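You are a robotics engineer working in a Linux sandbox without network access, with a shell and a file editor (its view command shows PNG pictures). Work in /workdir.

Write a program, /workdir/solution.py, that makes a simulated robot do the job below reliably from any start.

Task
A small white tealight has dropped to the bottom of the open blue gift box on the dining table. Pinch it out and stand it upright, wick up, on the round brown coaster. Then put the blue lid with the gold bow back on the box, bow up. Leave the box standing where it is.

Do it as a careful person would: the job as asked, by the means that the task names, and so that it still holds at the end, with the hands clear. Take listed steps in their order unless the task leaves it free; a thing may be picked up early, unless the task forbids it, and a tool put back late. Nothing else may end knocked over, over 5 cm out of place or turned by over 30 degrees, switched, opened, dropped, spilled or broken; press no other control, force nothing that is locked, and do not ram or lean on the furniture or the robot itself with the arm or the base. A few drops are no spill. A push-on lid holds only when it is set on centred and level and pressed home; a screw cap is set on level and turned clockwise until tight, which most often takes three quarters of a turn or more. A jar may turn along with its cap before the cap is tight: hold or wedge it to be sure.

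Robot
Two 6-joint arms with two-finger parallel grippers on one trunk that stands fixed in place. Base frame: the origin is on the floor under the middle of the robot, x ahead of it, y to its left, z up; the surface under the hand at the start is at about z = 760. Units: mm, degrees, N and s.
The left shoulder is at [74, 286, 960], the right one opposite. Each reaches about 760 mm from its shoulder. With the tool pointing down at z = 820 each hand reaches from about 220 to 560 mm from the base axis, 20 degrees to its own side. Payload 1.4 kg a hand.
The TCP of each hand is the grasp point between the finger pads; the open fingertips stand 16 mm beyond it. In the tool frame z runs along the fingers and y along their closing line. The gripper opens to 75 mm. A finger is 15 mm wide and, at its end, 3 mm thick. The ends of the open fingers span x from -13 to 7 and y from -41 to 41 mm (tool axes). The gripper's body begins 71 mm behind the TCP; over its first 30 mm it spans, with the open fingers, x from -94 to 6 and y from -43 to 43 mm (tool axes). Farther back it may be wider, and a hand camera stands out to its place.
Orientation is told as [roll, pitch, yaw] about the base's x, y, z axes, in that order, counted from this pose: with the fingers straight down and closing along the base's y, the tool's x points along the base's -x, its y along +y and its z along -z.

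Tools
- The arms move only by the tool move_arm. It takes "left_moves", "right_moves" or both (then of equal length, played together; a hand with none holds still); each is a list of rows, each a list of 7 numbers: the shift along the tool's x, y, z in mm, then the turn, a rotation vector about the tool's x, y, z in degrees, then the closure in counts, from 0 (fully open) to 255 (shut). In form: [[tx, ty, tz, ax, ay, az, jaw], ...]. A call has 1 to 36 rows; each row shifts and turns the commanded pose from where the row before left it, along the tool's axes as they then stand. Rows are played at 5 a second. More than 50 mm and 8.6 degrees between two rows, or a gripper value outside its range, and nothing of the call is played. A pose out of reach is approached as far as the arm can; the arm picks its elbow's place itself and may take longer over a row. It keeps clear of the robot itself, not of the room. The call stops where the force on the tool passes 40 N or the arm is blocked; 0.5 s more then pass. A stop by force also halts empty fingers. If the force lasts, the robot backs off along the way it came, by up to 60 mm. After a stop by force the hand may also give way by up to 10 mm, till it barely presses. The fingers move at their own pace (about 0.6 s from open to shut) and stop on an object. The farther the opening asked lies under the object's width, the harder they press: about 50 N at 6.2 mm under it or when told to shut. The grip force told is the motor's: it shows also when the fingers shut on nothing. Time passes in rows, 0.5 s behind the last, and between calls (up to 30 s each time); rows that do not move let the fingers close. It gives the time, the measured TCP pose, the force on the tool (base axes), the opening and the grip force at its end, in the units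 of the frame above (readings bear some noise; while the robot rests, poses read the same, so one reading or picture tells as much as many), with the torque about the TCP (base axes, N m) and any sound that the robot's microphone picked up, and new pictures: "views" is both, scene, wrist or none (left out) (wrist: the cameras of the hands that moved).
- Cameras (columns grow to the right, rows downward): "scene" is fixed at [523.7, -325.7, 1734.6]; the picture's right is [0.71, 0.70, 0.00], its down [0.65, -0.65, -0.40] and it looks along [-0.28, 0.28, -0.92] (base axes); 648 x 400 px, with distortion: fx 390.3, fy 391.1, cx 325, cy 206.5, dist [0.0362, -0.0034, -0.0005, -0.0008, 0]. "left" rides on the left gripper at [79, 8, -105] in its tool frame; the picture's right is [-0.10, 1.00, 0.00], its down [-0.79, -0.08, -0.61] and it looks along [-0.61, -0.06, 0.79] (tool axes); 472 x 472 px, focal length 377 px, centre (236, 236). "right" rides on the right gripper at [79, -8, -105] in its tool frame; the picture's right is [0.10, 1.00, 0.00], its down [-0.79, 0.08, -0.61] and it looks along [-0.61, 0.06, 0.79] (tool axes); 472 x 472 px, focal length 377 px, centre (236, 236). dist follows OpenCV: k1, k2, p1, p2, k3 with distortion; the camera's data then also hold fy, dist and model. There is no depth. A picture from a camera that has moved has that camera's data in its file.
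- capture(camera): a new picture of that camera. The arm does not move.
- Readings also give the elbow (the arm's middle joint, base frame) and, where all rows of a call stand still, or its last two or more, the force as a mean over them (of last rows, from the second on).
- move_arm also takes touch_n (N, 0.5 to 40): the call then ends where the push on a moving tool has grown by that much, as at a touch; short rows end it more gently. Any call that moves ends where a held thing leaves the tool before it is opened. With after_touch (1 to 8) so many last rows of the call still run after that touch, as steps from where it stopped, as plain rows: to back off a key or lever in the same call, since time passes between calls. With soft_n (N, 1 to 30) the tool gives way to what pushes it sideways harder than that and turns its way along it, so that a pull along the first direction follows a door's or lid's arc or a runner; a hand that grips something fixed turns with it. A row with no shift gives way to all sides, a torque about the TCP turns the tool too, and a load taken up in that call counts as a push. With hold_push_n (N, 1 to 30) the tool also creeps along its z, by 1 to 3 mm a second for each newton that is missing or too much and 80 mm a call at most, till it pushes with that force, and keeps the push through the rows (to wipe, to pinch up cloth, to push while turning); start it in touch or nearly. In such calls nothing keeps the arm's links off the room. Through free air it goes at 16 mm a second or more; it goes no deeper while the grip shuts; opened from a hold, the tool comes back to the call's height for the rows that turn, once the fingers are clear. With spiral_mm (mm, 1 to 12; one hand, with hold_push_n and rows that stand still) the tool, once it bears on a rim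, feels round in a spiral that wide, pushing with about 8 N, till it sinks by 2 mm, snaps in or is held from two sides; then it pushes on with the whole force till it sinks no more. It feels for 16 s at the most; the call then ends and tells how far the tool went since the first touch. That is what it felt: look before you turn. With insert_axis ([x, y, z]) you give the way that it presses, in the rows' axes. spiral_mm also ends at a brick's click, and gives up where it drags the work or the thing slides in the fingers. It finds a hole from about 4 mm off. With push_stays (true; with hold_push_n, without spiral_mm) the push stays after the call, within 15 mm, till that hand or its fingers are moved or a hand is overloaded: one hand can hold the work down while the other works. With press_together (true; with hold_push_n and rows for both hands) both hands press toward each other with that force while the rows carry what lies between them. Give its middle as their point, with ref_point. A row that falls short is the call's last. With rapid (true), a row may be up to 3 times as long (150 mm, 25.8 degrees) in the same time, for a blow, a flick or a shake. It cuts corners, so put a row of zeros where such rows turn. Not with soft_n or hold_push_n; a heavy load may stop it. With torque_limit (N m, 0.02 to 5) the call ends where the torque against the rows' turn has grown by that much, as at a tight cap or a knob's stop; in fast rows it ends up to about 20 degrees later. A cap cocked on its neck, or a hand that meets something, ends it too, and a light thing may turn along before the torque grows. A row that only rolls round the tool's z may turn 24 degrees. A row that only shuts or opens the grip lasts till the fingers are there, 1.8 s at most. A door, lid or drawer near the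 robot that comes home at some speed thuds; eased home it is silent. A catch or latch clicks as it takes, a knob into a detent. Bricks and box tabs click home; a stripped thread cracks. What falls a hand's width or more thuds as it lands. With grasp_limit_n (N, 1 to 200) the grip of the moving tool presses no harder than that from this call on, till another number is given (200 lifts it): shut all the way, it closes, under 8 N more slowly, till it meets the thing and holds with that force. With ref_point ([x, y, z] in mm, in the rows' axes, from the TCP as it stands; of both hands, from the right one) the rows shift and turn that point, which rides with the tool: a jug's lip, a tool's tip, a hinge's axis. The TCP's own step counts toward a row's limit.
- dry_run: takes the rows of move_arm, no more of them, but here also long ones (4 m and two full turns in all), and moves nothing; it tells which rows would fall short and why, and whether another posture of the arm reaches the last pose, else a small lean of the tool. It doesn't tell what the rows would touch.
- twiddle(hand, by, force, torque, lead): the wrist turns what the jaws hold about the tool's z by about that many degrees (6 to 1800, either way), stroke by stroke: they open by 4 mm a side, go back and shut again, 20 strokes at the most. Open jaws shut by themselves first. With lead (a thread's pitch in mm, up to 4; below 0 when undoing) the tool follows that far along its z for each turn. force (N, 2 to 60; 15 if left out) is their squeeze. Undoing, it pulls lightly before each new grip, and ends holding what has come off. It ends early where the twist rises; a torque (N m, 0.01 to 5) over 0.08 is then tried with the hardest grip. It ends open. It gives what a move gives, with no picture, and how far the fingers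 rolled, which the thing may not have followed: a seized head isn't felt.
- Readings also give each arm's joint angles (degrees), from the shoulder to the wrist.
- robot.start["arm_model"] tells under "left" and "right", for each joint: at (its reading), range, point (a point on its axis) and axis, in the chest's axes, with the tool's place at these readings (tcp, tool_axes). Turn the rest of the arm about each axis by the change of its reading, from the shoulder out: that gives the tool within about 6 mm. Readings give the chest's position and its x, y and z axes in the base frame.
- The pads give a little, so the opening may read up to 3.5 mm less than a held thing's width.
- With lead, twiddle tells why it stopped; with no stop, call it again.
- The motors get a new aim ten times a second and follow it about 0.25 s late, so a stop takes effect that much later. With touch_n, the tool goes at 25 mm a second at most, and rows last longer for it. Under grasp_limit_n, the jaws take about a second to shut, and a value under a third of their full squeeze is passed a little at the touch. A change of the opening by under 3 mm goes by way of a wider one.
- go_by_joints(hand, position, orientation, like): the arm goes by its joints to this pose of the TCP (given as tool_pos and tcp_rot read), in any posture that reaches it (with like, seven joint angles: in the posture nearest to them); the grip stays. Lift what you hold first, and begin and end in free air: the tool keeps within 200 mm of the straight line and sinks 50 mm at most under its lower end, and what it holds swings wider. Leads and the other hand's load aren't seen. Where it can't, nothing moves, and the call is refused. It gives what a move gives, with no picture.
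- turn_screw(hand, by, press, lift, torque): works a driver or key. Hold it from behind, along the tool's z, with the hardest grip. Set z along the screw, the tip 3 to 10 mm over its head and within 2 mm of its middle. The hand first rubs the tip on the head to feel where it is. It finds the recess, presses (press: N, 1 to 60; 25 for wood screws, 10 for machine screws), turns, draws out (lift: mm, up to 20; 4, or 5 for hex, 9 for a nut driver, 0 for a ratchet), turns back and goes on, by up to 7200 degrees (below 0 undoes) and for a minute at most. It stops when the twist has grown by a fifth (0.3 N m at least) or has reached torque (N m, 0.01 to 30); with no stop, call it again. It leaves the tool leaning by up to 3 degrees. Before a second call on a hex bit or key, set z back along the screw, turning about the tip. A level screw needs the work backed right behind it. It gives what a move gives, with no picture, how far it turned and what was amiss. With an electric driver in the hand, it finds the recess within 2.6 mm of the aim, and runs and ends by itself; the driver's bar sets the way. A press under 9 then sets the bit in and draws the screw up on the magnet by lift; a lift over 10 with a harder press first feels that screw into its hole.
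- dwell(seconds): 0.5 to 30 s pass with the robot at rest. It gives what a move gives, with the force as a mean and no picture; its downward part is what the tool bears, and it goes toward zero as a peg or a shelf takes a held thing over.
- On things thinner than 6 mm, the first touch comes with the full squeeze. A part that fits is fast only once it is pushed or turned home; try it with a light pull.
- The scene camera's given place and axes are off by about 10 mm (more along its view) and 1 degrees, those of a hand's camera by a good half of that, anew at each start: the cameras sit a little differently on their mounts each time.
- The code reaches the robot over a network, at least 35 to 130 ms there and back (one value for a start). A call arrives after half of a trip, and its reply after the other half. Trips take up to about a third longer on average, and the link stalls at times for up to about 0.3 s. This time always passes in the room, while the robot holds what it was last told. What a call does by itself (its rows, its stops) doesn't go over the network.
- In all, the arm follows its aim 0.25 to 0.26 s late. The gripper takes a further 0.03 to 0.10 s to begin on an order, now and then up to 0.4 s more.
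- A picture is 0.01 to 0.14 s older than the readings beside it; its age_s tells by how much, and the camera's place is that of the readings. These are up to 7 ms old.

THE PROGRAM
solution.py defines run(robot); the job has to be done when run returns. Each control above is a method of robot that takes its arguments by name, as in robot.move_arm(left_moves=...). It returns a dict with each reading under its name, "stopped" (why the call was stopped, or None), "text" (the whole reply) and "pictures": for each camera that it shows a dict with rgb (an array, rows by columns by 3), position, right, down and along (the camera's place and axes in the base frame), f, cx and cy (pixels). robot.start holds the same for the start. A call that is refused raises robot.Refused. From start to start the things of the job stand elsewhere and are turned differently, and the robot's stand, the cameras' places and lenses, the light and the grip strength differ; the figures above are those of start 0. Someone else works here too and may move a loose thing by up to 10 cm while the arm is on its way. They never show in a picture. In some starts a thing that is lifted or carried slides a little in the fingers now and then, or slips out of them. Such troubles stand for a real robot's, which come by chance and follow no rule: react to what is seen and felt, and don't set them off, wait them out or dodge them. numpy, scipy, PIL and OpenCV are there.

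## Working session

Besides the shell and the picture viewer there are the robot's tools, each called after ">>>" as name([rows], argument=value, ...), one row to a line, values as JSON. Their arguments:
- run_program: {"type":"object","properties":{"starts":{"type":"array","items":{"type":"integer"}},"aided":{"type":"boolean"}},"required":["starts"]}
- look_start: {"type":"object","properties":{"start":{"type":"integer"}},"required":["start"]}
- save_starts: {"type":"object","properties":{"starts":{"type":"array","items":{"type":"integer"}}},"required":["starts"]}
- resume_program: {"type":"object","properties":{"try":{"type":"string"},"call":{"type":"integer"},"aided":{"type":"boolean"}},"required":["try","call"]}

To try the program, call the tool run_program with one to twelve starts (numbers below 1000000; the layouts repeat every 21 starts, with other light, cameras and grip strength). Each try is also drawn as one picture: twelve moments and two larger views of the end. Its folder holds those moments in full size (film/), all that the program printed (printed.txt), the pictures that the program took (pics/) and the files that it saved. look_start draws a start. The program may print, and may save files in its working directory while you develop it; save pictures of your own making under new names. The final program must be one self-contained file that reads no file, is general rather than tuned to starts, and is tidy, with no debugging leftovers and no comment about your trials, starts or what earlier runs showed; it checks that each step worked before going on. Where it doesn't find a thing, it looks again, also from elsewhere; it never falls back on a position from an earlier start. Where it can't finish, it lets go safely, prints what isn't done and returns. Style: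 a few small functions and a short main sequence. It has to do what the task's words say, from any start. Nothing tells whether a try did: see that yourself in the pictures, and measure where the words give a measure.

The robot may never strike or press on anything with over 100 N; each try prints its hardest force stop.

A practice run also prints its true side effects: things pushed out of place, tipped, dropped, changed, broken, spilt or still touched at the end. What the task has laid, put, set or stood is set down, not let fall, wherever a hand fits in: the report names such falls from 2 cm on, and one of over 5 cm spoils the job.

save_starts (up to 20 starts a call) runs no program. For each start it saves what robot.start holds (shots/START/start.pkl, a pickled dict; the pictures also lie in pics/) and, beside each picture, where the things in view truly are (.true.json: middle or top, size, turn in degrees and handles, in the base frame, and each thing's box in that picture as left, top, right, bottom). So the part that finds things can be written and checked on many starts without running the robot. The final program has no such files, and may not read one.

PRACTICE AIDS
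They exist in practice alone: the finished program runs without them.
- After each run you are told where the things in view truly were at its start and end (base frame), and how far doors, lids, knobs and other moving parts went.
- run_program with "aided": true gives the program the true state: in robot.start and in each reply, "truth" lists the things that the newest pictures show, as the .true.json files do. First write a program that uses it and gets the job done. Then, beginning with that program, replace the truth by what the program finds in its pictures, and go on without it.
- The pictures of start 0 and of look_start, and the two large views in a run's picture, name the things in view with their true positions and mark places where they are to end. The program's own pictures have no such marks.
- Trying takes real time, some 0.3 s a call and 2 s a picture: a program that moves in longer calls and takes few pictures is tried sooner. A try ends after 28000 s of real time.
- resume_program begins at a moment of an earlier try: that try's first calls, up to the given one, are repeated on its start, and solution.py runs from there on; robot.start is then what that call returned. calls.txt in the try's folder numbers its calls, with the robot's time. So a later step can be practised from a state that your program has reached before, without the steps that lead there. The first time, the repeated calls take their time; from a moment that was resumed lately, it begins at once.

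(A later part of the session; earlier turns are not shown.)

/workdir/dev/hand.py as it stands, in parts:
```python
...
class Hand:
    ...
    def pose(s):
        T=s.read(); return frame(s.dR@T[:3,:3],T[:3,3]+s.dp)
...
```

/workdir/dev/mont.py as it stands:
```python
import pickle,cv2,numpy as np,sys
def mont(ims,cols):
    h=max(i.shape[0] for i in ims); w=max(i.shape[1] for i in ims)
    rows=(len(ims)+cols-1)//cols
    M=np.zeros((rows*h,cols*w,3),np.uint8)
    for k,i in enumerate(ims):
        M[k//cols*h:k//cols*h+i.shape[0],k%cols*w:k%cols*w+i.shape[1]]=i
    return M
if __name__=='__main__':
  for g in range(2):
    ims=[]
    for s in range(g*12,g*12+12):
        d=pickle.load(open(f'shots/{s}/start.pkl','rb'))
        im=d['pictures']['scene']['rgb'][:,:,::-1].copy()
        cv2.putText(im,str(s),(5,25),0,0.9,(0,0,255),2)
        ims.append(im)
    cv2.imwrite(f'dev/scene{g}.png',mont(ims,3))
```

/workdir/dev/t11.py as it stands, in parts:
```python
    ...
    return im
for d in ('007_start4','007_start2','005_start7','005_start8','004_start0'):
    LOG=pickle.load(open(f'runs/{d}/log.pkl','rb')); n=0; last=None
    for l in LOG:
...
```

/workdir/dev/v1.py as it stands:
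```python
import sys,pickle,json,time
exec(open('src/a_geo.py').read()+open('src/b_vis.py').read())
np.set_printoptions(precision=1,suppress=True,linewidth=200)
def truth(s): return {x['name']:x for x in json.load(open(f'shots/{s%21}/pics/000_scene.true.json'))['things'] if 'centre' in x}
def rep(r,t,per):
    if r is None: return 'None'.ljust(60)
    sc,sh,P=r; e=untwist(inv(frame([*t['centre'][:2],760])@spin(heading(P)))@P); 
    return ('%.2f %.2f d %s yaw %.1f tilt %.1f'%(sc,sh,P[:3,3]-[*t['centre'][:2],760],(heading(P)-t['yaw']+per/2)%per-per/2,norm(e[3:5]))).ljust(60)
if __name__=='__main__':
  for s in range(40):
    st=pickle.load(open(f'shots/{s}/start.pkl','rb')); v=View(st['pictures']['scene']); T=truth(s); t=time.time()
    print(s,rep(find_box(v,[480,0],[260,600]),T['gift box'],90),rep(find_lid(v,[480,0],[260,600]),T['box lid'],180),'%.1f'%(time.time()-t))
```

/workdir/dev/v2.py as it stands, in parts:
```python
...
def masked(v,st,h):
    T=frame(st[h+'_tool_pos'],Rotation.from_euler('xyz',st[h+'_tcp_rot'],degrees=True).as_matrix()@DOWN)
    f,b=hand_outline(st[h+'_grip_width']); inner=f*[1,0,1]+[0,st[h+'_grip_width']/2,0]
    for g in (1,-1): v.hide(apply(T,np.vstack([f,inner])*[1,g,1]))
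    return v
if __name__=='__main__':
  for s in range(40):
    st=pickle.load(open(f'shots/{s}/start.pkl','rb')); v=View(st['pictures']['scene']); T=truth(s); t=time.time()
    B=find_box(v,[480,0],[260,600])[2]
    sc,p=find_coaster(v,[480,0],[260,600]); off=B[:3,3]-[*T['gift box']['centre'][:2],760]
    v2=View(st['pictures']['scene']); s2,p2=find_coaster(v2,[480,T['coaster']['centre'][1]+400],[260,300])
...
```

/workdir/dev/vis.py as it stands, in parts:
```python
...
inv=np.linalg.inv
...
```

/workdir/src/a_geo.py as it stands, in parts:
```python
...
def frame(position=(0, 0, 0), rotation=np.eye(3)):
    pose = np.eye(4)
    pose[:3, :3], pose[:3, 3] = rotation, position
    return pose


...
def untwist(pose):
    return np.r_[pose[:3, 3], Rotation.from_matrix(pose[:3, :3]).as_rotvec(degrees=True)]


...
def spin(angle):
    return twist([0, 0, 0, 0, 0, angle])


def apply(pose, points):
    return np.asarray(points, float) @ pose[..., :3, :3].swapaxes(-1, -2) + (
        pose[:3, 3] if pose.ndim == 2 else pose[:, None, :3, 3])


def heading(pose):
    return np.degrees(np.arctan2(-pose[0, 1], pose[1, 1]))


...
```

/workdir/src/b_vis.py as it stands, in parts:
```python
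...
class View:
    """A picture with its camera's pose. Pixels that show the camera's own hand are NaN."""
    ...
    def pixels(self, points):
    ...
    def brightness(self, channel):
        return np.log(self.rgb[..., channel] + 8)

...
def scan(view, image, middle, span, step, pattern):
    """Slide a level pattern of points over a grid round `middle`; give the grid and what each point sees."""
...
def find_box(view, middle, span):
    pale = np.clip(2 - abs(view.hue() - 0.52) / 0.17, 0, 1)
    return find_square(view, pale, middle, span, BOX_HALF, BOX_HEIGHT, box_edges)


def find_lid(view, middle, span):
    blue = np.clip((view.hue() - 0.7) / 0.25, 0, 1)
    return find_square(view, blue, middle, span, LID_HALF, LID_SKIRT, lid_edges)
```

View /workdir/dev/w.png

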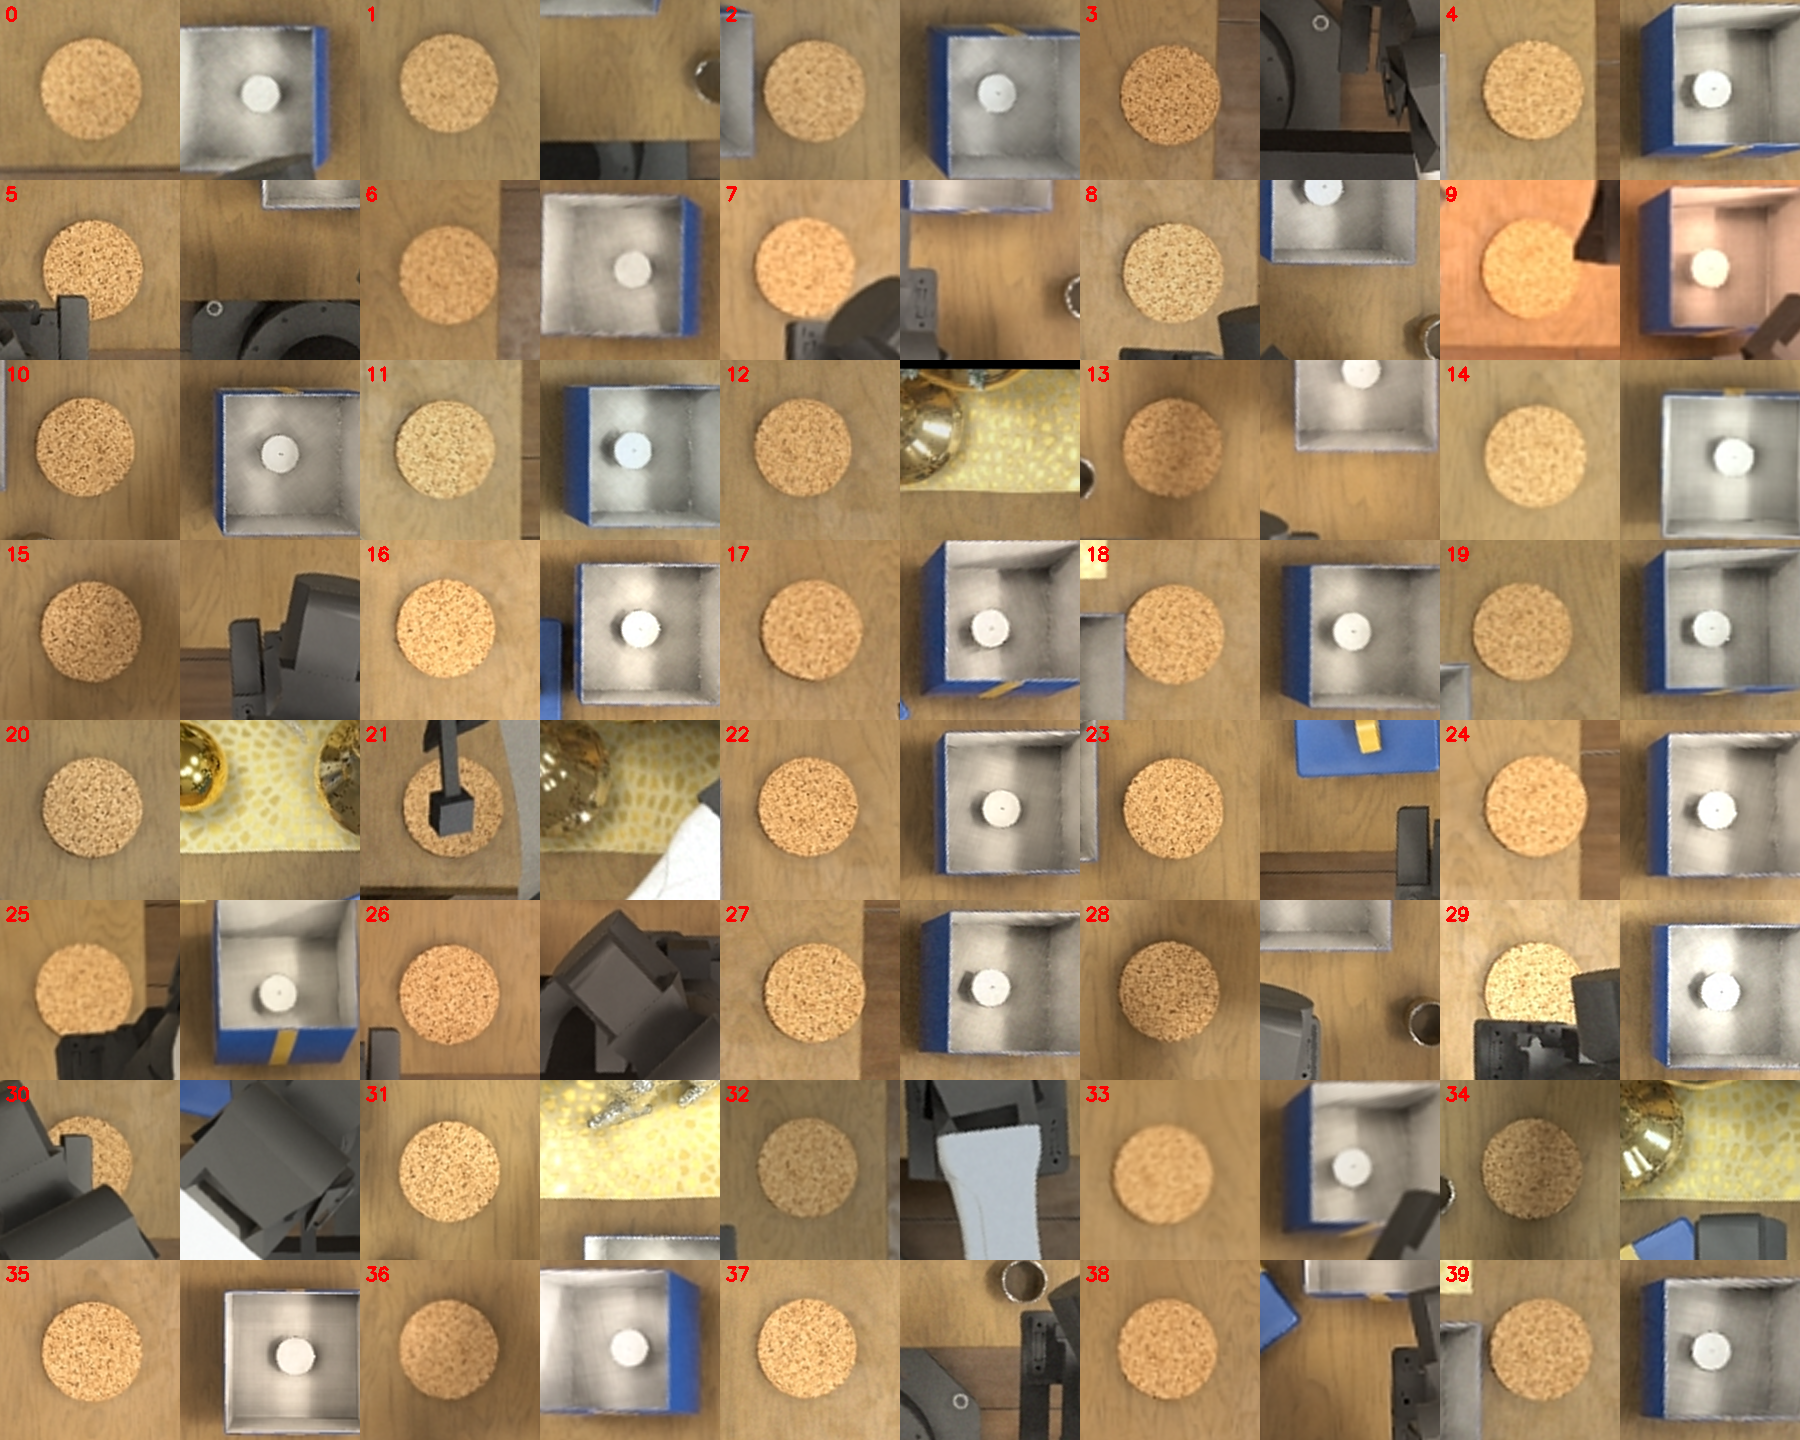

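```bash
cd /workdir; cat > src/c_disc.py <<'EOF'

# ---------------------------------------------------------------- coaster and tealight

def circle(radius, count=32):
    angles = np.linspace(0, 2 * np.pi, count, endpoint=False)
    return radius * np.c_[np.cos(angles), np.sin(angles), 0 * angles]


def find_disc(view, image, middle, span, step, radii, contrast):
    """The middle of a disc that is evenly bright at the first two radii and darker at the third."""
    spots, (core, rim, beyond) = scan(view, image, middle, span, step, np.array([circle(r) for r in radii]))
    falls = np.clip((rim - beyond - abs(core - rim)) / contrast, -1, 1)
    scores = np.nansum(falls, 0) / np.maximum(np.isfinite(falls).sum(0), 0.7 * len(falls))
    best = scores.argmax()
    peak = (scores >= scores[best] - 0.05) & (norm(spots - spots[best], axis=1) < 4 * step)
    return scores[best], spots[peak].mean(0)


def find_coaster(view, middle, span):
    """The middle of the coaster's top, or None."""
    grain = 2 * view.focal[0] / norm(view.pose[:3, 3] - [*middle[:2], TABLE])
    cork = cv2.GaussianBlur(view.brightness(0) + view.brightness(1), (0, 0), grain)
    cork[view.hue() > 0.3] = np.nan
    return find_disc(view, cork, [*middle[:2], TABLE + COASTER_HEIGHT], span, 2.5, (36, 44, 56), 0.2)


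def find_light(view, middle, span):
    wax = cv2.GaussianBlur(view.brightness(2), (0, 0), 0.7)
    return find_disc(view, wax, middle, span, 1, (9, 15, 20.5), 0.12)

EOF
python dev/v2.py
```

```text
0 radial coaster 1.00 [ 2.6 -0.7] false 0.51 | light 0.99 [ 1.5 -3. ] | wrist 0.67 [-14.2 -10.4] [52. 49.] 0.3
1 radial coaster 1.00 [8.3 0.6] false 0.54 | light 0.96 [ 5.5 -1.2] | wrist 0.83 [-20.   -7.5] [171. 270.] 0.2
2 radial coaster 1.00 [-0.7 -3.4] false 0.57 | light 1.00 [3.7 4.5] | wrist 1.00 [ 7.9 -7.9] [249. 257.] 0.2
3 radial coaster 0.98 [-5.5 -0.9] false 0.50 | light 0.99 [-0.4 -0.2] | wrist 0.20 [-124.7   23.1] [ 93. 282.] 0.2
4 radial coaster 1.00 [-1.3 -1.7] false 0.54 | light 1.00 [-1.5  1.7] | wrist 0.26 [-98.8 -29.2] [ 95. 283.] 0.2
5 radial coaster 0.99 [ 1.9 -1.4] false 0.48 | light 1.00 [-0.2 -1. ] | wrist 1.00 [-8.3  0.8] [ 89. 127.] 0.2
6 radial coaster 1.00 [-4.9  0.7] false 0.45 | light 0.96 [-1.  -3.5] | wrist 0.53 [-21.   -5.5] [141. 277.] 0.2
7 radial coaster 0.99 [2.8 6.6] false 0.53 | light 1.00 [0.5 4.2] | wrist 1.00 [ -7.  -11.4] [145. 184.] 0.2
8 radial coaster 0.99 [-2.7 -2.3] false 0.51 | light 1.00 [-0.   1.5] | wrist 1.00 [16.2 15.8] [110. 165.] 0.2
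9 radial coaster 0.85 [ 1.8 -0.4] false 0.48 | light 1.00 [-0.5  1.9] | wrist 0.78 [-15.   -8.8] [172.  44.] 0.2
10 radial coaster 0.97 [2.7 7.1] false 0.41 | light 1.00 [2.7 3.5] | wrist 0.09 [-15.8 -98.6] [612. 251.] 0.2
11 radial coaster 0.97 [1.1 5.4] false 0.46 | light 1.00 [0.  1.5] | wrist 0.36 [-116.2   48.8] [ 93. 222.] 0.2
12 radial coaster 0.95 [2.4 6.9] false 0.49 | light 1.00 [1.5 0.5] | wrist 0.26 [-110.   106.2] [ 99. 299.] 0.2
13 radial coaster 0.82 [ 3.8 -0.1] false 0.38 | light 0.99 [ 2.7 -1.6] | wrist 0.21 [  -0.2 -126.2] [636.  57.] 0.2
14 radial coaster 1.00 [-5.9 -4.7] false 0.51 | light 0.89 [3.4 0.2] | wrist 0.66 [-10.5 -16. ] [ 97. 217.] 0.2
15 radial coaster 1.00 [-1.2 -0.3] false 0.42 | light 1.00 [-0.5  1.5] | wrist 0.40 [-10.   -3.8] [493. 232.] 0.2
16 radial coaster 0.98 [2.2 6.2] false 0.39 | light 1.00 [2.  1.8] | wrist 0.63 [-22.5  -1.2] [173. 265.] 0.2
17 radial coaster 1.00 [-0.2 -0.2] false 0.44 | light 1.00 [-1.9  2.1] | wrist 0.45 [-9.5  6. ] [122. 277.] 0.2
18 radial coaster 0.99 [-4.1 -1.3] false 0.62 | light 1.00 [-1.4  1.4] | wrist 1.00 [21.6 17.7] [178. 276.] 0.2
19 radial coaster 0.98 [-2.   8.6] false 0.49 | light 1.00 [-0.9  2.6] | wrist 0.80 [32.5 -6.8] [154. 287.] 0.2
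20 radial coaster 1.00 [ 1.8 -2.3] false 0.41 | light 1.00 [-1.8  0.1] | wrist 0.11 [ -97.5 -113.3] [560. 294.] 0.2
21 radial coaster 0.99 [ 3.2 -1.4] false 0.58 | light 1.00 [-2.5 -1. ] | wrist 0.85 [-12. -18.] [81. 70.] 0.2
22 radial coaster 1.00 [4.1 3.3] false 0.45 | light 1.00 [0.2 1.5] | wrist 0.71 [-18.8 -15. ] [156. 261.] 0.2
23 radial coaster 1.00 [ 1.2 -2.5] false 0.48 | light 1.00 [0.7 0.4] | wrist 0.94 [-15.   -8.8] [257. 260.] 0.2
24 radial coaster 1.00 [ 3.4 -5.5] false 0.48 | light 1.00 [0.8 2.2] | wrist 0.19 [-111.2   15. ] [ 96. 284.] 0.2
25 radial coaster 0.97 [-4.1  7.7] false 0.44 | light 0.99 [-2.5  1.3] | wrist 0.85 [ 37.5 -33.8] [185. 272.] 0.2
26 radial coaster 1.00 [-4.4  1.6] false 0.53 | light 1.00 [-0.8 -0.7] | wrist 0.97 [-10.8 -11.7] [ 73. 120.] 0.2
27 radial coaster 0.97 [-2.8 -4.2] false 0.50 | light 1.00 [-1.1  1.1] | wrist 0.36 [-26.    0.5] [127. 267.] 0.2
28 radial coaster 0.99 [0.  1.9] false 0.44 | light 1.00 [1.3 2.5] | wrist 0.36 [ 0.6 -4.4] [520. 152.] 0.2
29 radial coaster 0.71 [-3.6 -3.7] false 0.48 | light 0.84 [0.  1.5] | wrist 0.97 [-3.8 22.5] [107. 136.] 0.2
30 radial coaster 0.57 [6.8 8.6] false 0.45 | light 1.00 [-0.2  0. ] | wrist 0.97 [-12.5 -16.2] [ 92. 100.] 0.2
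31 radial coaster 1.00 [-1.1  2. ] false 0.50 | light 1.00 [ 1.7 -1.8] | wrist 0.08 [ -15.7 -105.5] [615. 250.] 0.2
32 radial coaster 1.00 [3.2 2.7] false 0.42 | light 1.00 [-2.5  1.5] | wrist 0.36 [-120.    51.2] [ 84. 216.] 0.2
33 radial coaster 1.00 [-4.1  7.6] false 0.54 | light 0.99 [-2.8  2.5] | wrist 0.18 [-105.7   95.7] [104. 296.] 0.2
34 radial coaster 0.82 [ 2.2 -0.1] false 0.61 | light 1.00 [-1.9  0. ] | wrist 0.18 [   2.  -124.1] [644.  57.] 0.2
35 radial coaster 0.96 [-0.4 -1.1] false 0.49 | light 0.98 [ 0.5 -0. ] | wrist 0.29 [-11.8 -25.4] [122. 229.] 0.2
36 radial coaster 1.00 [0.4 2.1] false 0.52 | light 1.00 [-0.1 -2.4] | wrist 0.40 [-13.2  -1.1] [479. 231.] 0.2
37 radial coaster 1.00 [2.3 4. ] false 0.43 | light 1.00 [-0.1  1.6] | wrist 0.97 [-16.7   4.2] [168. 263.] 0.2
38 radial coaster 1.00 [0.5 2.5] false 0.56 | light 0.99 [-0.4  0.2] | wrist 0.31 [-70.6  91.1] [ 99. 263.] 0.2
39 radial coaster 0.99 [  0.3 -10. ] false 0.44 | light 1.00 [-0.3  2.5] | wrist 0.43 [-87.  44.] [147. 296.] 0.2
```

```bash
cd /workdir; cat > dev/v4.py <<'EOF'
import sys; sys.path.insert(0,'dev')
from v2 import *
import io
class U(pickle.Unpickler):
    def find_class(s,m,n):
        try: return super().find_class(m,n)
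        except Exception: return object
def looks(d):
    LOG=U(open(f'runs/{d}/log.pkl','rb')).load(); st=None
    for k,l in enumerate(LOG):
        if len(l)==2: st=l[1]
        if len(l)==4 and st:
            h=list(l[1]['pictures'])[0]; v=View(l[1]['pictures'][h]); 
            T=frame(st[h+'_tool_pos'],Rotation.from_euler('xyz',st[h+'_tcp_rot'],degrees=True).as_matrix()@DOWN)
            v.pose=T@inv(l[3])@l[2]
            yield k,h,masked(v,st,h),T,{x['name']:x for x in l[1]['truth'] if 'centre' in x},st[h+'_grip_width']
def floor_only(v,B):
    rim=apply(B,[(62.5*a,62.5*b,97) for a,b in [(1,1),(1,-1),(-1,-1),(-1,1)]])
    m=cv2.fillConvexPoly(np.zeros(v.rgb.shape[:2],np.uint8),v.pixels(rim).round().astype(np.int32),1); v.rgb[m==0]=np.nan
if __name__=='__main__':
 for d in ('007_start4','007_start2','005_start7','005_start8','004_start0'):
  last=None
  for k,h,v,T,tr,w in looks(d):
    if 'gift box' not in tr: continue
    b=tr['gift box']; lid=tr.get('box lid'); 
    if lid and lid['centre'][2]>800: continue
    if T[2,3]<860 and norm(T[:2,3]-b['centre'][:2])<90: continue
    if last is not None and norm(T[:3,3]-last)<10 and d[2]!='7': continue
    last=T[:3,3]
    if norm(T[:2,3]-b['centre'][:2])<120:
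        r=find_box(v,b['centre'],130); s=rep(r,b,90)
        if r and 'tealight' in tr:
            B=r[2]; v.pose=inv(B)@v.pose; floor_only(v,np.eye(4)); sc,p=find_light(v,[0,0,21],45); Bt=frame([*b['centre'][:2],760])@spin(b['yaw']+90)
            t=apply(inv(Bt),tr['tealight']['centre']); p=apply(spin(round((heading(B)-heading(Bt))/90)*90),p); s+='light %.2f err %s at %s'%(sc,(p-t)[:2],t[:2])
        print(d,k,h,(T[:3,3]-[*b['centre'][:2],0]).round(),'BOX',s)
    elif lid and norm(T[:2,3]-lid['centre'][:2])<120: print(d,k,h,T[2,3].round(),w,'LID',rep(find_lid(v,lid['centre'],130),lid,180))
EOF
python dev/v4.py
```

```text
007_start4 2 right [-58.   0. 922.] BOX 0.66 0.97 d [15.1  6.6 11.3] yaw -1.9 tilt 5.3              light 0.94 err [-1.6  0.7] at [0. 0.]
007_start4 4 right [-12.   6. 907.] BOX 0.70 0.78 d [13.8  7.   9.5] yaw -1.8 tilt 5.2              light 1.00 err [-2.3  0.6] at [0. 0.]
007_start4 5 right [-12.   6. 907.] BOX 0.70 0.78 d [13.8  7.   9.5] yaw -1.8 tilt 5.2              light 1.00 err [-2.3  0.6] at [0. 0.]
007_start4 15 right [-14.   4. 908.] BOX 0.76 0.86 d [15.1  6.7  9.6] yaw -1.9 tilt 5.5              light 1.00 err [-2.3  1.2] at [ 3. 11.]
007_start4 16 right [-14.   4. 908.] BOX 0.76 0.86 d [15.1  6.7  9.6] yaw -1.9 tilt 5.5              light 1.00 err [-2.3  1.2] at [ 3. 11.]
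007_start4 26 right [-14.   6. 908.] BOX 0.79 0.86 d [15.3  7.8  9.5] yaw -1.7 tilt 5.5              light 1.00 err [-2.8  0.6] at [ 8. -1.]
007_start4 27 right [-14.   6. 908.] BOX 0.79 0.86 d [15.1  7.8  9.4] yaw -1.7 tilt 5.5              light 1.00 err [-2.9  0.2] at [ 8. -1.]
007_start4 37 right [-13.   5. 908.] BOX 0.77 0.87 d [15.1  6.4  9.4] yaw -1.9 tilt 5.5              light 1.00 err [-2.2 -0.4] at [32.  2.]
007_start4 38 right [-13.   5. 908.] BOX 0.77 0.87 d [15.1  6.4  9.4] yaw -1.9 tilt 5.5              light 1.00 err [-2.4 -0.5] at [32.  2.]
007_start4 48 right [-12.   4. 909.] BOX 0.75 0.86 d [15.2  6.1  9.5] yaw -1.9 tilt 5.4              light 1.00 err [-2.2 -0.8] at [33.  3.]
007_start4 49 right [-12.   4. 909.] BOX 0.75 0.86 d [15.2  6.1  9.5] yaw -1.9 tilt 5.4              light 1.00 err [-2.2 -0.8] at [33.  3.]
007_start4 59 right [-12.   3. 907.] BOX 0.76 0.86 d [15.9  5.8  9.3] yaw -1.9 tilt 5.5              light 1.00 err [-1.7  0. ] at [32.  3.]
007_start4 60 right [-12.   3. 907.] BOX 0.76 0.86 d [15.8  5.8  9.3] yaw -2.0 tilt 5.5              light 1.00 err [-1.6  0.1] at [32.  3.]
007_start4 70 right [-30.   1. 907.] BOX 0.74 0.95 d [15.   5.3 11.2] yaw -2.1 tilt 5.6              light 1.00 err [-2.1  0.1] at [41.  4.]
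007_start4 71 right [-30.   1. 907.] BOX 0.74 0.95 d [15.1  5.3 11.2] yaw -2.1 tilt 5.6              light 1.00 err [-2.2  0. ] at [41.  4.]
007_start4 74 right 940.0 75.0 LID 0.69 0.88 d [ 5.4 25.4 10.4] yaw -1.4 tilt 4.7              
007_start4 76 right 889.0 75.0 LID 0.85 0.97 d [ 4.  20.6 11.1] yaw -1.6 tilt 4.8              
007_start4 78 right 849.0 75.0 LID 0.79 0.85 d [-1.3 20.8  9. ] yaw -1.4 tilt 4.8              
007_start4 79 right 849.0 75.0 LID 0.79 0.85 d [-1.3 20.8  9. ] yaw -1.4 tilt 4.8              
007_start4 81 right 817.0 45.0 LID 0.52 0.39 d [ -0.2 -57.5   9.1] yaw -86.8 tilt 1.9          
007_start2 2 left [-59.  -0. 921.] BOX 0.68 0.89 d [ 11.  -10.5   9.5] yaw 0.9 tilt 4.1            light 0.83 err [-3.   1.2] at [0. 0.]
007_start2 4 left [-11.  -7. 907.] BOX 0.75 0.75 d [10.8 -8.5  7.5] yaw 0.9 tilt 4.1               light 0.99 err [-1.7  1.7] at [0. 0.]
007_start2 5 left [-11.  -7. 907.] BOX 0.74 0.75 d [10.8 -8.6  7.5] yaw 0.9 tilt 4.1               light 0.96 err [-2.3  1.3] at [0. 0.]
007_start2 14 left [-14.  -5. 908.] BOX 0.76 0.79 d [ 10.6 -11.    7.9] yaw 0.7 tilt 4.3            light 1.00 err [-1.7  1.4] at [5. 4.]
007_start2 15 left [-14.  -5. 908.] BOX 0.76 0.79 d [ 10.6 -11.    7.9] yaw 0.7 tilt 4.3            light 1.00 err [-1.9  1.3] at [5. 4.]
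007_start2 25 left [-15.  -6. 908.] BOX 0.79 0.83 d [11.3 -9.3  8.1] yaw 0.8 tilt 4.4               light 1.00 err [-1.9  0.4] at [10. -6.]
007_start2 26 left [-15.  -6. 908.] BOX 0.79 0.83 d [11.3 -9.3  8.1] yaw 0.8 tilt 4.4               light 1.00 err [-2.   0.5] at [10. -6.]
007_start2 35 left [-14.  -5. 907.] BOX 0.77 0.84 d [11.5 -8.6  7.8] yaw 0.9 tilt 4.4               light 1.00 err [-1.6  0.7] at [ 35. -11.]
007_start2 36 left [-14.  -5. 907.] BOX 0.78 0.84 d [11.5 -8.6  7.8] yaw 0.9 tilt 4.4               light 1.00 err [-1.8  0.8] at [ 35. -11.]
007_start2 45 left [-13.  -5. 907.] BOX 0.77 0.83 d [11.3 -9.2  7.8] yaw 0.8 tilt 4.4               light 1.00 err [-2.6  0.9] at [ 34. -12.]
007_start2 46 left [-13.  -5. 907.] BOX 0.77 0.83 d [11.3 -9.1  7.8] yaw 0.8 tilt 4.4               light 1.00 err [-2.6  0.9] at [ 34. -12.]
007_start2 55 left [-13.  -5. 906.] BOX 0.80 0.84 d [11.4 -8.7  8.2] yaw 0.9 tilt 4.4               light 1.00 err [-2.5  1. ] at [ 33. -13.]
007_start2 56 left [-13.  -5. 906.] BOX 0.80 0.84 d [11.4 -8.7  8.2] yaw 0.9 tilt 4.3               light 1.00 err [-2.5  1. ] at [ 33. -13.]
007_start2 66 left [-30.  -4. 906.] BOX 0.74 0.94 d [10.7 -8.6  9.1] yaw 1.0 tilt 4.4               light 1.00 err [-1.9  0.5] at [ 37. -14.]
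007_start2 67 left [-30.  -4. 906.] BOX 0.74 0.95 d [10.5 -8.6  8.9] yaw 1.0 tilt 4.4               light 1.00 err [-1.9  0.6] at [ 37. -14.]
007_start2 70 left 943.0 74.5 LID 0.52 0.65 d [12.8  6.8  9.8] yaw 0.9 tilt 3.6               
007_start2 72 left 889.0 74.5 LID 0.85 0.97 d [9.  7.7 9.6] yaw 1.0 tilt 3.8                  
007_start2 74 left 846.0 74.5 LID 0.81 0.82 d [6.6 7.2 7.3] yaw 0.9 tilt 3.9                  
007_start2 75 left 846.0 74.5 LID 0.81 0.82 d [6.6 7.2 7.2] yaw 0.9 tilt 3.9                  
007_start2 77 left 815.0 45.4 LID 0.49 0.68 d [4.7 6.8 6.9] yaw 0.8 tilt 4.0                  
005_start7 2 left [-65.   2. 921.] BOX 0.83 0.84 d [-0.5  2.6 -1. ] yaw 0.9 tilt 0.7               light 0.73 err [-3.   1.5] at [0. 0.]
005_start7 21 left [-58.  -7. 914.] BOX 0.79 0.89 d [ 0.1  1.6 -0.8] yaw 0.9 tilt 0.4               light 0.37 err [ 15.9 -35.2] at [0. 0.]
005_start7 27 left [-74. -13. 917.] BOX 0.81 0.90 d [ 0.   1.5 -0.2] yaw 0.7 tilt 0.4               light 0.39 err [25.1 12.9] at [0. 0.]
005_start7 33 left [-70. -16. 927.] BOX 0.83 0.87 d [ 0.2  2.3 -0.7] yaw 0.9 tilt 0.4               light 0.38 err [ 19. -33.] at [0. 0.]
005_start7 39 left [-79. -16. 938.] BOX 0.83 0.92 d [-0.3  2.1  0. ] yaw 0.9 tilt 0.4               light 0.48 err [28. 19.] at [0. 0.]
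005_start7 43 left [-60.  -1. 923.] BOX 0.84 0.81 d [ 0.3  2.7 -0.6] yaw 0.9 tilt 0.4               light 0.39 err [26.5 13.5] at [0. 0.]
005_start7 51 left [-71.  -0. 916.] BOX 0.82 0.76 d [-0.1  1.5 -0.9] yaw 1.0 tilt 0.5               light 0.35 err [25.1 31.4] at [0. 0.]
005_start7 57 left [-65.   7. 925.] BOX 0.83 0.81 d [ 0.7  3.1 -1. ] yaw 1.3 tilt 0.5               light 0.32 err [ 16.4 -30.9] at [0. 0.]
005_start7 63 left [-83.  12. 917.] BOX 0.78 0.80 d [ 0.3  2.5 -1.1] yaw 1.1 tilt 0.5               light 0.36 err [24.5 39. ] at [0. 0.]
005_start7 107 left [-20.   1. 906.] BOX 0.77 0.67 d [-0.4  2.2 -0.7] yaw 1.0 tilt 0.8               light 0.93 err [-2.3  1.3] at [0. 0.]
005_start7 117 left [ -5.   1. 891.] BOX 0.82 0.54 d [ 0.6  0.4 -0.2] yaw 1.0 tilt 0.5               light 0.92 err [-2.2  1.5] at [ 34. -27.]
005_start8 2 right [-61.  -1. 920.] BOX 0.87 0.95 d [ 1.5 12.8  4.5] yaw 1.5 tilt 2.5               light 0.83 err [-1.  -0.5] at [0. 0.]
005_start8 27 right [-72. -13. 924.] BOX 0.91 1.00 d [ 2.3 10.5  7.4] yaw 1.6 tilt 2.2               light 0.43 err [26.  2.] at [0. 0.]
005_start8 35 right [-76. -17. 938.] BOX 0.90 1.00 d [ 2.7 10.7  7.3] yaw 1.6 tilt 2.2               light 0.51 err [27.6  0.5] at [0. 0.]
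005_start8 43 right [-62.  -1. 922.] BOX 0.93 0.97 d [ 1.5 11.8  5.8] yaw 1.7 tilt 1.9               light 0.50 err [26.6  1.7] at [0. 0.]
005_start8 49 right [-69.  -0. 914.] BOX 0.88 0.97 d [ 1.8 11.9  6.2] yaw 1.8 tilt 2.3               light 0.32 err [25.3  0. ] at [0. 0.]
005_start8 57 right [-64.   6. 925.] BOX 0.94 0.94 d [ 1.  12.6  5.1] yaw 1.8 tilt 2.1               light 0.45 err [27.3  3. ] at [0. 0.]
005_start8 63 right [-85.  10. 916.] BOX 0.88 0.97 d [ 0.2 14.4  5. ] yaw 1.7 tilt 2.3               light 0.26 err [26.  24.5] at [0. 0.]
005_start8 107 right [-23.   7. 912.] BOX 0.89 0.81 d [3.4 8.4 4.2] yaw 1.5 tilt 2.4                  light 1.00 err [-1.8  0. ] at [0. 0.]
005_start8 117 right [ -6.   1. 894.] BOX 0.73 0.67 d [4.4 7.5 5.4] yaw 1.8 tilt 2.5                  light 0.31 err [31.2  2.6] at [-3. -2.]
004_start0 2 right [-55.  -3. 932.] BOX 0.87 0.94 d [-2.9 -8.5 -1.3] yaw -1.8 tilt 2.2              light 1.00 err [-1.8 -0.2] at [0. 0.]
004_start0 4 right [-15.   1. 908.] BOX 0.81 0.65 d [-1.5 -5.4 -1.3] yaw -2.2 tilt 1.8              light 1.00 err [-1.9  0.1] at [0. 0.]
004_start0 9 right [ -5.  -2. 882.] BOX 0.66 0.57 d [ 0.2 -3.2 -2.3] yaw -2.3 tilt 1.5              light 0.76 err [-2.9  0.1] at [0. 0.]
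004_start0 24 right [-12.  -2. 878.] BOX 0.76 0.70 d [ 0.8 -3.7 -1.7] yaw -2.4 tilt 1.5              light 1.00 err [-2.5 -0.4] at [26. 36.]
004_start0 39 left 922.0 75.0 LID 0.92 0.97 d [-0.1  2.4 10.5] yaw -0.6 tilt 0.8              
004_start0 41 left 871.0 75.0 LID 0.87 0.95 d [-1.8  4.4  8.1] yaw -0.4 tilt 1.1              
004_start0 43 right [-109.    7.  899.] BOX None                                                        
004_start0 47 left 857.0 45.0 LID 0.79 0.82 d [-2.3  2.1  7.9] yaw -0.6 tilt 1.3              
004_start0 51 left 816.0 45.0 LID 0.53 0.63 d [-3.3  1.3  7.5] yaw -0.9 tilt 1.4              
004_start0 52 right [-108.    8.  899.] BOX None                                                        
004_start0 54 left 817.0 16.6 LID 0.64 0.71 d [-3.   1.3  7.8] yaw -1.2 tilt 1.2              
004_start0 55 right [-108.    8.  899.] BOX None                                                        
004_start0 60 left 888.0 0.0 LID 0.43 0.41 d [-2.3  1.1  8. ] yaw -0.6 tilt 1.1              
004_start0 61 right [-108.    7.  900.] BOX None                                                        
```

```bash
cd /workdir; cat > dev/v5.py <<'EOF'
import sys; sys.path.insert(0,'dev')
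from v4 import *
for d in ('005_start7','005_start8','004_start0','003_start0','007_start4','007_start2'):
  D=[]
  try: L=list(looks(d))
  except Exception as e: print(d,e); continue
  for k,h,v,T,tr,w in L:
    b=tr.get('gift box'); lid=tr.get('box lid')
    if lid and lid['centre'][2]>800: continue
    if b and T[2,3]>860 and norm(T[:2,3]-b['centre'][:2])<160: r=find_box(v,b['centre'],60); t=b
    elif lid and T[2,3]>830 and norm(T[:2,3]-lid['centre'][:2])<120: r=find_lid(v,lid['centre'],60); t=lid
    else: continue
    if not r or r[1]<.7: continue
    P=frame([*t['centre'][:2],760])@spin(t['yaw']+90*round((heading(r[2])-t['yaw'])/90)); A=P@inv(r[2])@T
    if D and norm(D[-1][1][:3,3]-T[:3,3])<8 and norm(D[-1][1][:3,:3]-T[:3,:3])<.05: continue
    D.append((h,T,A)); print(d,k,h,t['name'][:4],T[:3,3].round(),'yaw %4.0f tilt %3.0f'%(heading(T),np.degrees(np.arccos(-T[2,2]))),'dp',A[:3,3]-T[:3,3],'dw',apply(A,[0,0,-185])-apply(T,[0,0,-185]),'dR',untwist(A@inv(T))[3:])
EOF
python dev/v5.py
```

```text
005_start7 2 left gift [405. 154. 921.] yaw   -0 tilt  15 dp [-0.9 -0.2  0.4] dw [-2.4  2.1  0. ] dR [-0.5 -0.5 -0.9]
005_start7 21 left gift [412. 144. 914.] yaw    1 tilt  29 dp [-1.2 -0.6  0.4] dw [-2.2  0.9 -0.2] dR [-0.  -0.4 -0.9]
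005_start7 27 left gift [396. 138. 917.] yaw    4 tilt  29 dp [-1.1  0.2 -0.1] dw [-2.   2.1 -0.5] dR [-0.3 -0.3 -0.7]
005_start7 33 left gift [400. 135. 927.] yaw    5 tilt  29 dp [-1.3 -0.4  0.4] dw [-2.1  1.8  0. ] dR [-0.3 -0.3 -0.9]
005_start7 35 left gift [394. 136. 934.] yaw    4 tilt  27 dp [-1.2 -0.7  0. ] dw [-1.6  1.7 -0.1] dR [-0.3 -0.1 -1.1]
005_start7 43 left gift [410. 150. 923.] yaw   -0 tilt  30 dp [-1.4 -1.5  0.2] dw [-2.4  0.2 -0.4] dR [-0.1 -0.4 -0.9]
005_start7 49 left gift [402. 151. 918.] yaw    1 tilt  29 dp [-0.9  0.8  0.4] dw [-1.8  3.9 -0. ] dR [-0.5 -0.3 -1.1]
005_start7 57 left gift [405. 158. 925.] yaw    1 tilt  27 dp [-1.6 -0.6  0.5] dw [-2.5  2.2 -0. ] dR [-0.3 -0.4 -1.3]
005_start7 63 left gift [387. 163. 917.] yaw   -1 tilt  26 dp [-1.3 -0.   0.4] dw [-2.4  2.4 -0.2] dR [-0.3 -0.4 -1.1]
005_start8 2 right gift [ 409. -134.  920.] yaw    0 tilt  15 dp [ 0.6 -4.8 -3.2] dw [ 3.4  3.7 -2.6] dR [-2.3  0.9 -1.5]
005_start8 21 right gift [ 412. -139.  917.] yaw    1 tilt  29 dp [-0.2 -3.1 -4.4] dw [ 2.5  4.8 -3.2] dR [-1.9  0.9 -1.6]
005_start8 27 right gift [ 398. -146.  924.] yaw    4 tilt  29 dp [-0.  -3.1 -5.4] dw [ 2.7  4.9 -3.8] dR [-2.   1.  -1.6]
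005_start8 35 right gift [ 394. -150.  938.] yaw    4 tilt  27 dp [ 0.  -2.9 -5. ] dw [ 3.3  4.8 -3.3] dR [-1.9  1.1 -1.5]
005_start8 43 right gift [ 408. -134.  922.] yaw    0 tilt  30 dp [ 0.6 -5.1 -4.6] dw [ 3.1  2.5 -3.2] dR [-1.7  0.9 -1.7]
005_start8 49 right gift [ 401. -134.  914.] yaw    1 tilt  29 dp [ 0.3 -4.3 -4.8] dw [ 2.9  4.2 -3.4] dR [-2.1  0.9 -1.8]
005_start8 55 right gift [ 403. -130.  923.] yaw    1 tilt  29 dp [ 0.9 -5.  -4.6] dw [ 3.7  3.5 -3.1] dR [-2.   1.  -1.8]
005_start8 57 right gift [ 406. -127.  925.] yaw    1 tilt  27 dp [ 0.9 -5.1 -4.2] dw [ 3.3  3.2 -3.4] dR [-2.   0.7 -1.8]
005_start8 63 right gift [ 385. -123.  916.] yaw   -1 tilt  26 dp [ 1.5 -6.1 -4.1] dw [ 3.8  2.7 -3.7] dR [-2.2  0.6 -1.7]
005_start8 107 right gift [ 447. -126.  912.] yaw    2 tilt  21 dp [-0.8 -2.2 -3.9] dw [ 2.   6.  -2.6] dR [-2.1  1.  -1.5]
004_start0 2 right gift [ 415. -130.  932.] yaw    0 tilt   8 dp [-1.1  1.2  0.2] dw [-5.1 -5.5 -0.6] dR [ 1.8 -1.3  1.9]
004_start0 39 left box  [309. 216. 922.] yaw  -65 tilt  12 dp [  1.4  -3.2 -10. ] dw [ 3.3 -4.  -9.7] dR [0.2 0.7 0.6]
004_start0 41 left box  [315. 197. 871.] yaw  -63 tilt  30 dp [ 3.5 -5.  -7.6] dw [ 6.  -6.2 -6.4] dR [0.3 1.1 0.4]
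004_start0 47 left box  [328. 169. 857.] yaw  -63 tilt  31 dp [ 4.  -2.9 -7.7] dw [ 6.2 -4.8 -6.1] dR [0.5 1.2 0.6]
007_start4 2 right gift [ 462. -247.  922.] yaw    0 tilt  15 dp [-1.1 -5.6 -5.3] dw [15.2 -3.3 -1.6] dR [-1.2  5.2  1.8]
007_start4 4 right gift [ 508. -241.  907.] yaw   -2 tilt  21 dp [-1.6 -4.6 -7.7] dw [14.  -2.7 -2.6] dR [-1.3  5.1  1.9]
007_start4 74 right box  [388. -52. 940.] yaw   87 tilt  26 dp [  4.8 -15.3  -8.9] dw [16.  -5.7 -3.8] dR [-3.4  3.2  1.4]
007_start4 76 right box  [389. -68. 889.] yaw   87 tilt  27 dp [  3.7 -13.4  -8.9] dw [15.3 -3.7 -3.4] dR [-3.5  3.3  1.5]
007_start4 78 right box  [385. -40. 849.] yaw   87 tilt  29 dp [  5.8 -15.6  -8.3] dw [16.3 -5.2 -2.5] dR [-3.7  3.   1.3]
007_start2 2 left gift [461. 162. 921.] yaw    0 tilt  15 dp [-0.8  7.1 -5. ] dw [11.   2.6 -2.3] dR [ 1.7  3.8 -0.9]
007_start2 4 left gift [509. 155. 907.] yaw    1 tilt  20 dp [-1.8  4.5 -6.4] dw [ 9.7 -0.  -2.6] dR [ 1.8  3.7 -0.9]
007_start2 72 left box  [430. 369. 889.] yaw    3 tilt  29 dp [-1.4 -5.6 -7.6] dw [ 9.4 -2.  -2.1] dR [-0.8  3.7 -1. ]
007_start2 74 left box  [446. 380. 846.] yaw    3 tilt  29 dp [-1.4 -5.8 -6.6] dw [ 9.5 -1.8 -0.9] dR [-0.9  3.8 -0.9]
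```

```bash
cd /workdir; python - <<'EOF'
import pickle,numpy as np,json,cv2,sys
sys.path.insert(0,'dev')
from mont import mont
st=pickle.load(open('shots/0/start.pkl','rb')); print(st['arm_model']['left']['range'],st['arm_model']['right']['range'])
names=set()
for s in range(21):
    T={x['name']:x for x in json.load(open(f'shots/{s}/pics/000_scene.true.json'))['things'] if 'centre' in x}
    names|=set(T); b=np.array(T['gift box']['centre'][:2])
    print(s,b,'lid',np.array(T['box lid']['centre'][:2]),T['box lid']['yaw'],'coaster',T['coaster']['centre'][:2])
print(names)
import glob
fs=sorted(glob.glob('runs/007_start4/film/*')); print(fs)
cv2.imwrite('dev/w.png',mont([cv2.imread(f) for f in (fs[2],fs[-1])],2))
EOF
```

```text
[[-148.0, 173.0], [-88.0, 118.0], [0.0, 0.0], [2.0, 175.0], [-88.0, 88.0], [2.0, 178.0], [-118.0, 118.0]] [[-148.0, 173.0], [-88.0, 118.0], [0.0, 0.0], [2.0, 175.0], [-88.0, 88.0], [2.0, 178.0], [-118.0, 118.0]]
0 [ 470. -127.] lid [334. 157.] 117.0 coaster [329.0, -381.0]
1 [ 520. -162.] lid [517.  78.] 38.0 coaster [570.0, -339.0]
2 [520. 162.] lid [452. 375.] -178.0 coaster [498.0, 6.0]
3 [ 520. -110.] lid [454. 143.] -23.0 coaster [589.0, -412.0]
4 [ 520. -247.] lid [388. -48.] 89.0 coaster [571.0, -443.0]
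5 [417.   0.] lid [345. 329.] -116.0 coaster [332.0, -233.0]
6 [ 520. -143.] lid [404. 117.] 60.0 coaster [561.0, -358.0]
7 [470. 151.] lid [329. 377.] 39.0 coaster [404.0, -117.0]
8 [ 470. -133.] lid [407. 178.] 169.0 coaster [418.0, -371.0]
9 [470. -57.] lid [343. 191.] -13.0 coaster [329.0, -302.0]
10 [520. 170.] lid [441. 402.] -33.0 coaster [479.0, 1.0]
11 [ 520. -196.] lid [436.  78.] 39.0 coaster [469.0, -428.0]
12 [536.   0.] lid [504. 328.] 74.0 coaster [625.0, -285.0]
13 [470. 145.] lid [458. 462.] 118.0 coaster [345.0, -79.0]
14 [520. -34.] lid [416. 226.] -20.0 coaster [482.0, -285.0]
15 [520. 192.] lid [505. 431.] -38.0 coaster [469.0, -104.0]
16 [520. -52.] lid [461.  97.] 90.0 coaster [526.0, -242.0]
17 [ 520. -148.] lid [446.  29.] 37.0 coaster [566.0, -387.0]
18 [520. -37.] lid [393. 230.] 49.0 coaster [566.0, -193.0]
19 [ 520. -183.] lid [430. 125.] 68.0 coaster [635.0, -336.0]
20 [570. 237.] lid [554. 503.] 23.0 coaster [530.0, 4.0]
{'coaster', 'napkin ring', 'box lid', 'gift box', 'tealight'}
['runs/007_start4/film/00_0s.png', 'runs/007_start4/film/01_11s.png', 'runs/007_start4/film/02_28s.png', 'runs/007_start4/film/03_38s.png', 'runs/007_start4/film/04_50s.png', 'runs/007_start4/film/05_66s.png', 'runs/007_start4/film/06_77s.png', 'runs/007_start4/film/07_94s.png', 'runs/007_start4/film/08_106s.png', 'runs/007_start4/film/09_119s.png', 'runs/007_start4/film/10_140s.png', 'runs/007_start4/film/11_151s.png']
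```

View /workdir/dev/w.png

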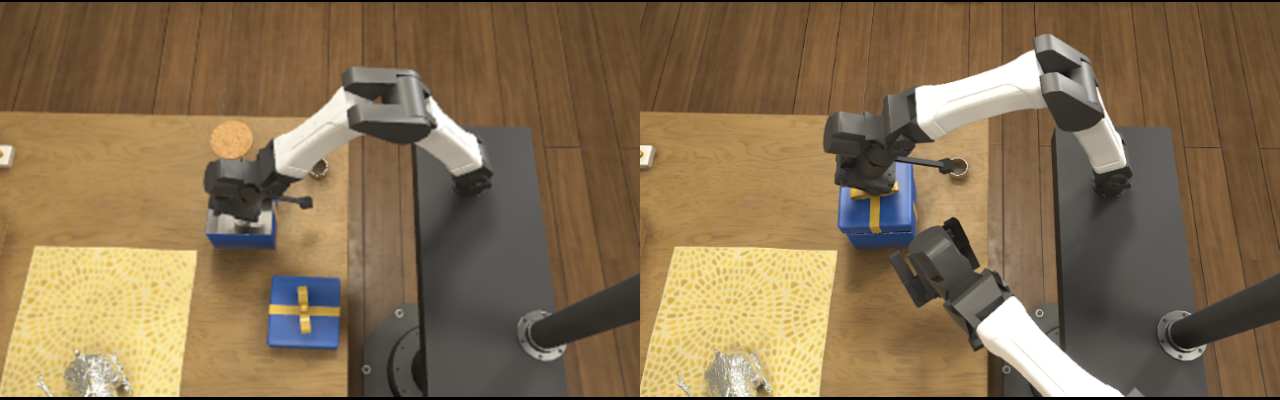

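```bash
cd /workdir; cat > dev/v6.py <<'EOF'
import sys; sys.path.insert(0,'dev')
from v1 import *
L={2:[(522,345),(609,280)],0:[(450,92),(470,0)],5:[(572,97),(647,5)]}
pl=[]
for s,px in L.items():
    st=pickle.load(open(f'shots/{s}/start.pkl','rb')); v=View(st['pictures']['scene']); b=np.array([*truth(s)['gift box']['centre'][:2],0])
    d=[v.pose[:3,:3]@np.r_[(np.array(p)-v.centre)/v.focal,1] for p in px]; o=v.pose[:3,3]-b
    for dd in d: print(s,[ (o+dd*(z-o[2])/dd[2]).round() for z in (500,700,900,1000,1100)])
EOF
python dev/v6.py
```

```text
2 [array([-337.,  539.,  500.]), array([-265.,  509.,  700.]), array([-193.,  478.,  900.]), array([-156.,  463., 1000.]), array([-120.,  447., 1100.])]
2 [array([-654.,  617.,  500.]), array([-539.,  576.,  700.]), array([-425.,  535.,  900.]), array([-367.,  514., 1000.]), array([-310.,  494., 1100.])]
0 [array([-317.,  877.,  500.]), array([-257.,  703.,  700.]), array([-197.,  529.,  900.]), array([-167.,  441., 1000.]), array([-137.,  354., 1100.])]
0 [array([-568., 1349.,  500.]), array([-468., 1099.,  700.]), array([-367.,  848.,  900.]), array([-316.,  722., 1000.]), array([-266.,  597., 1100.])]
5 [array([-251.,  736.,  500.]), array([-210.,  627.,  700.]), array([-168.,  518.,  900.]), array([-148.,  463., 1000.]), array([-127.,  409., 1100.])]
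5 [array([-431.,  997.,  500.]), array([-362.,  848.,  700.]), array([-293.,  698.,  900.]), array([-258.,  624., 1000.]), array([-224.,  549., 1100.])]
```

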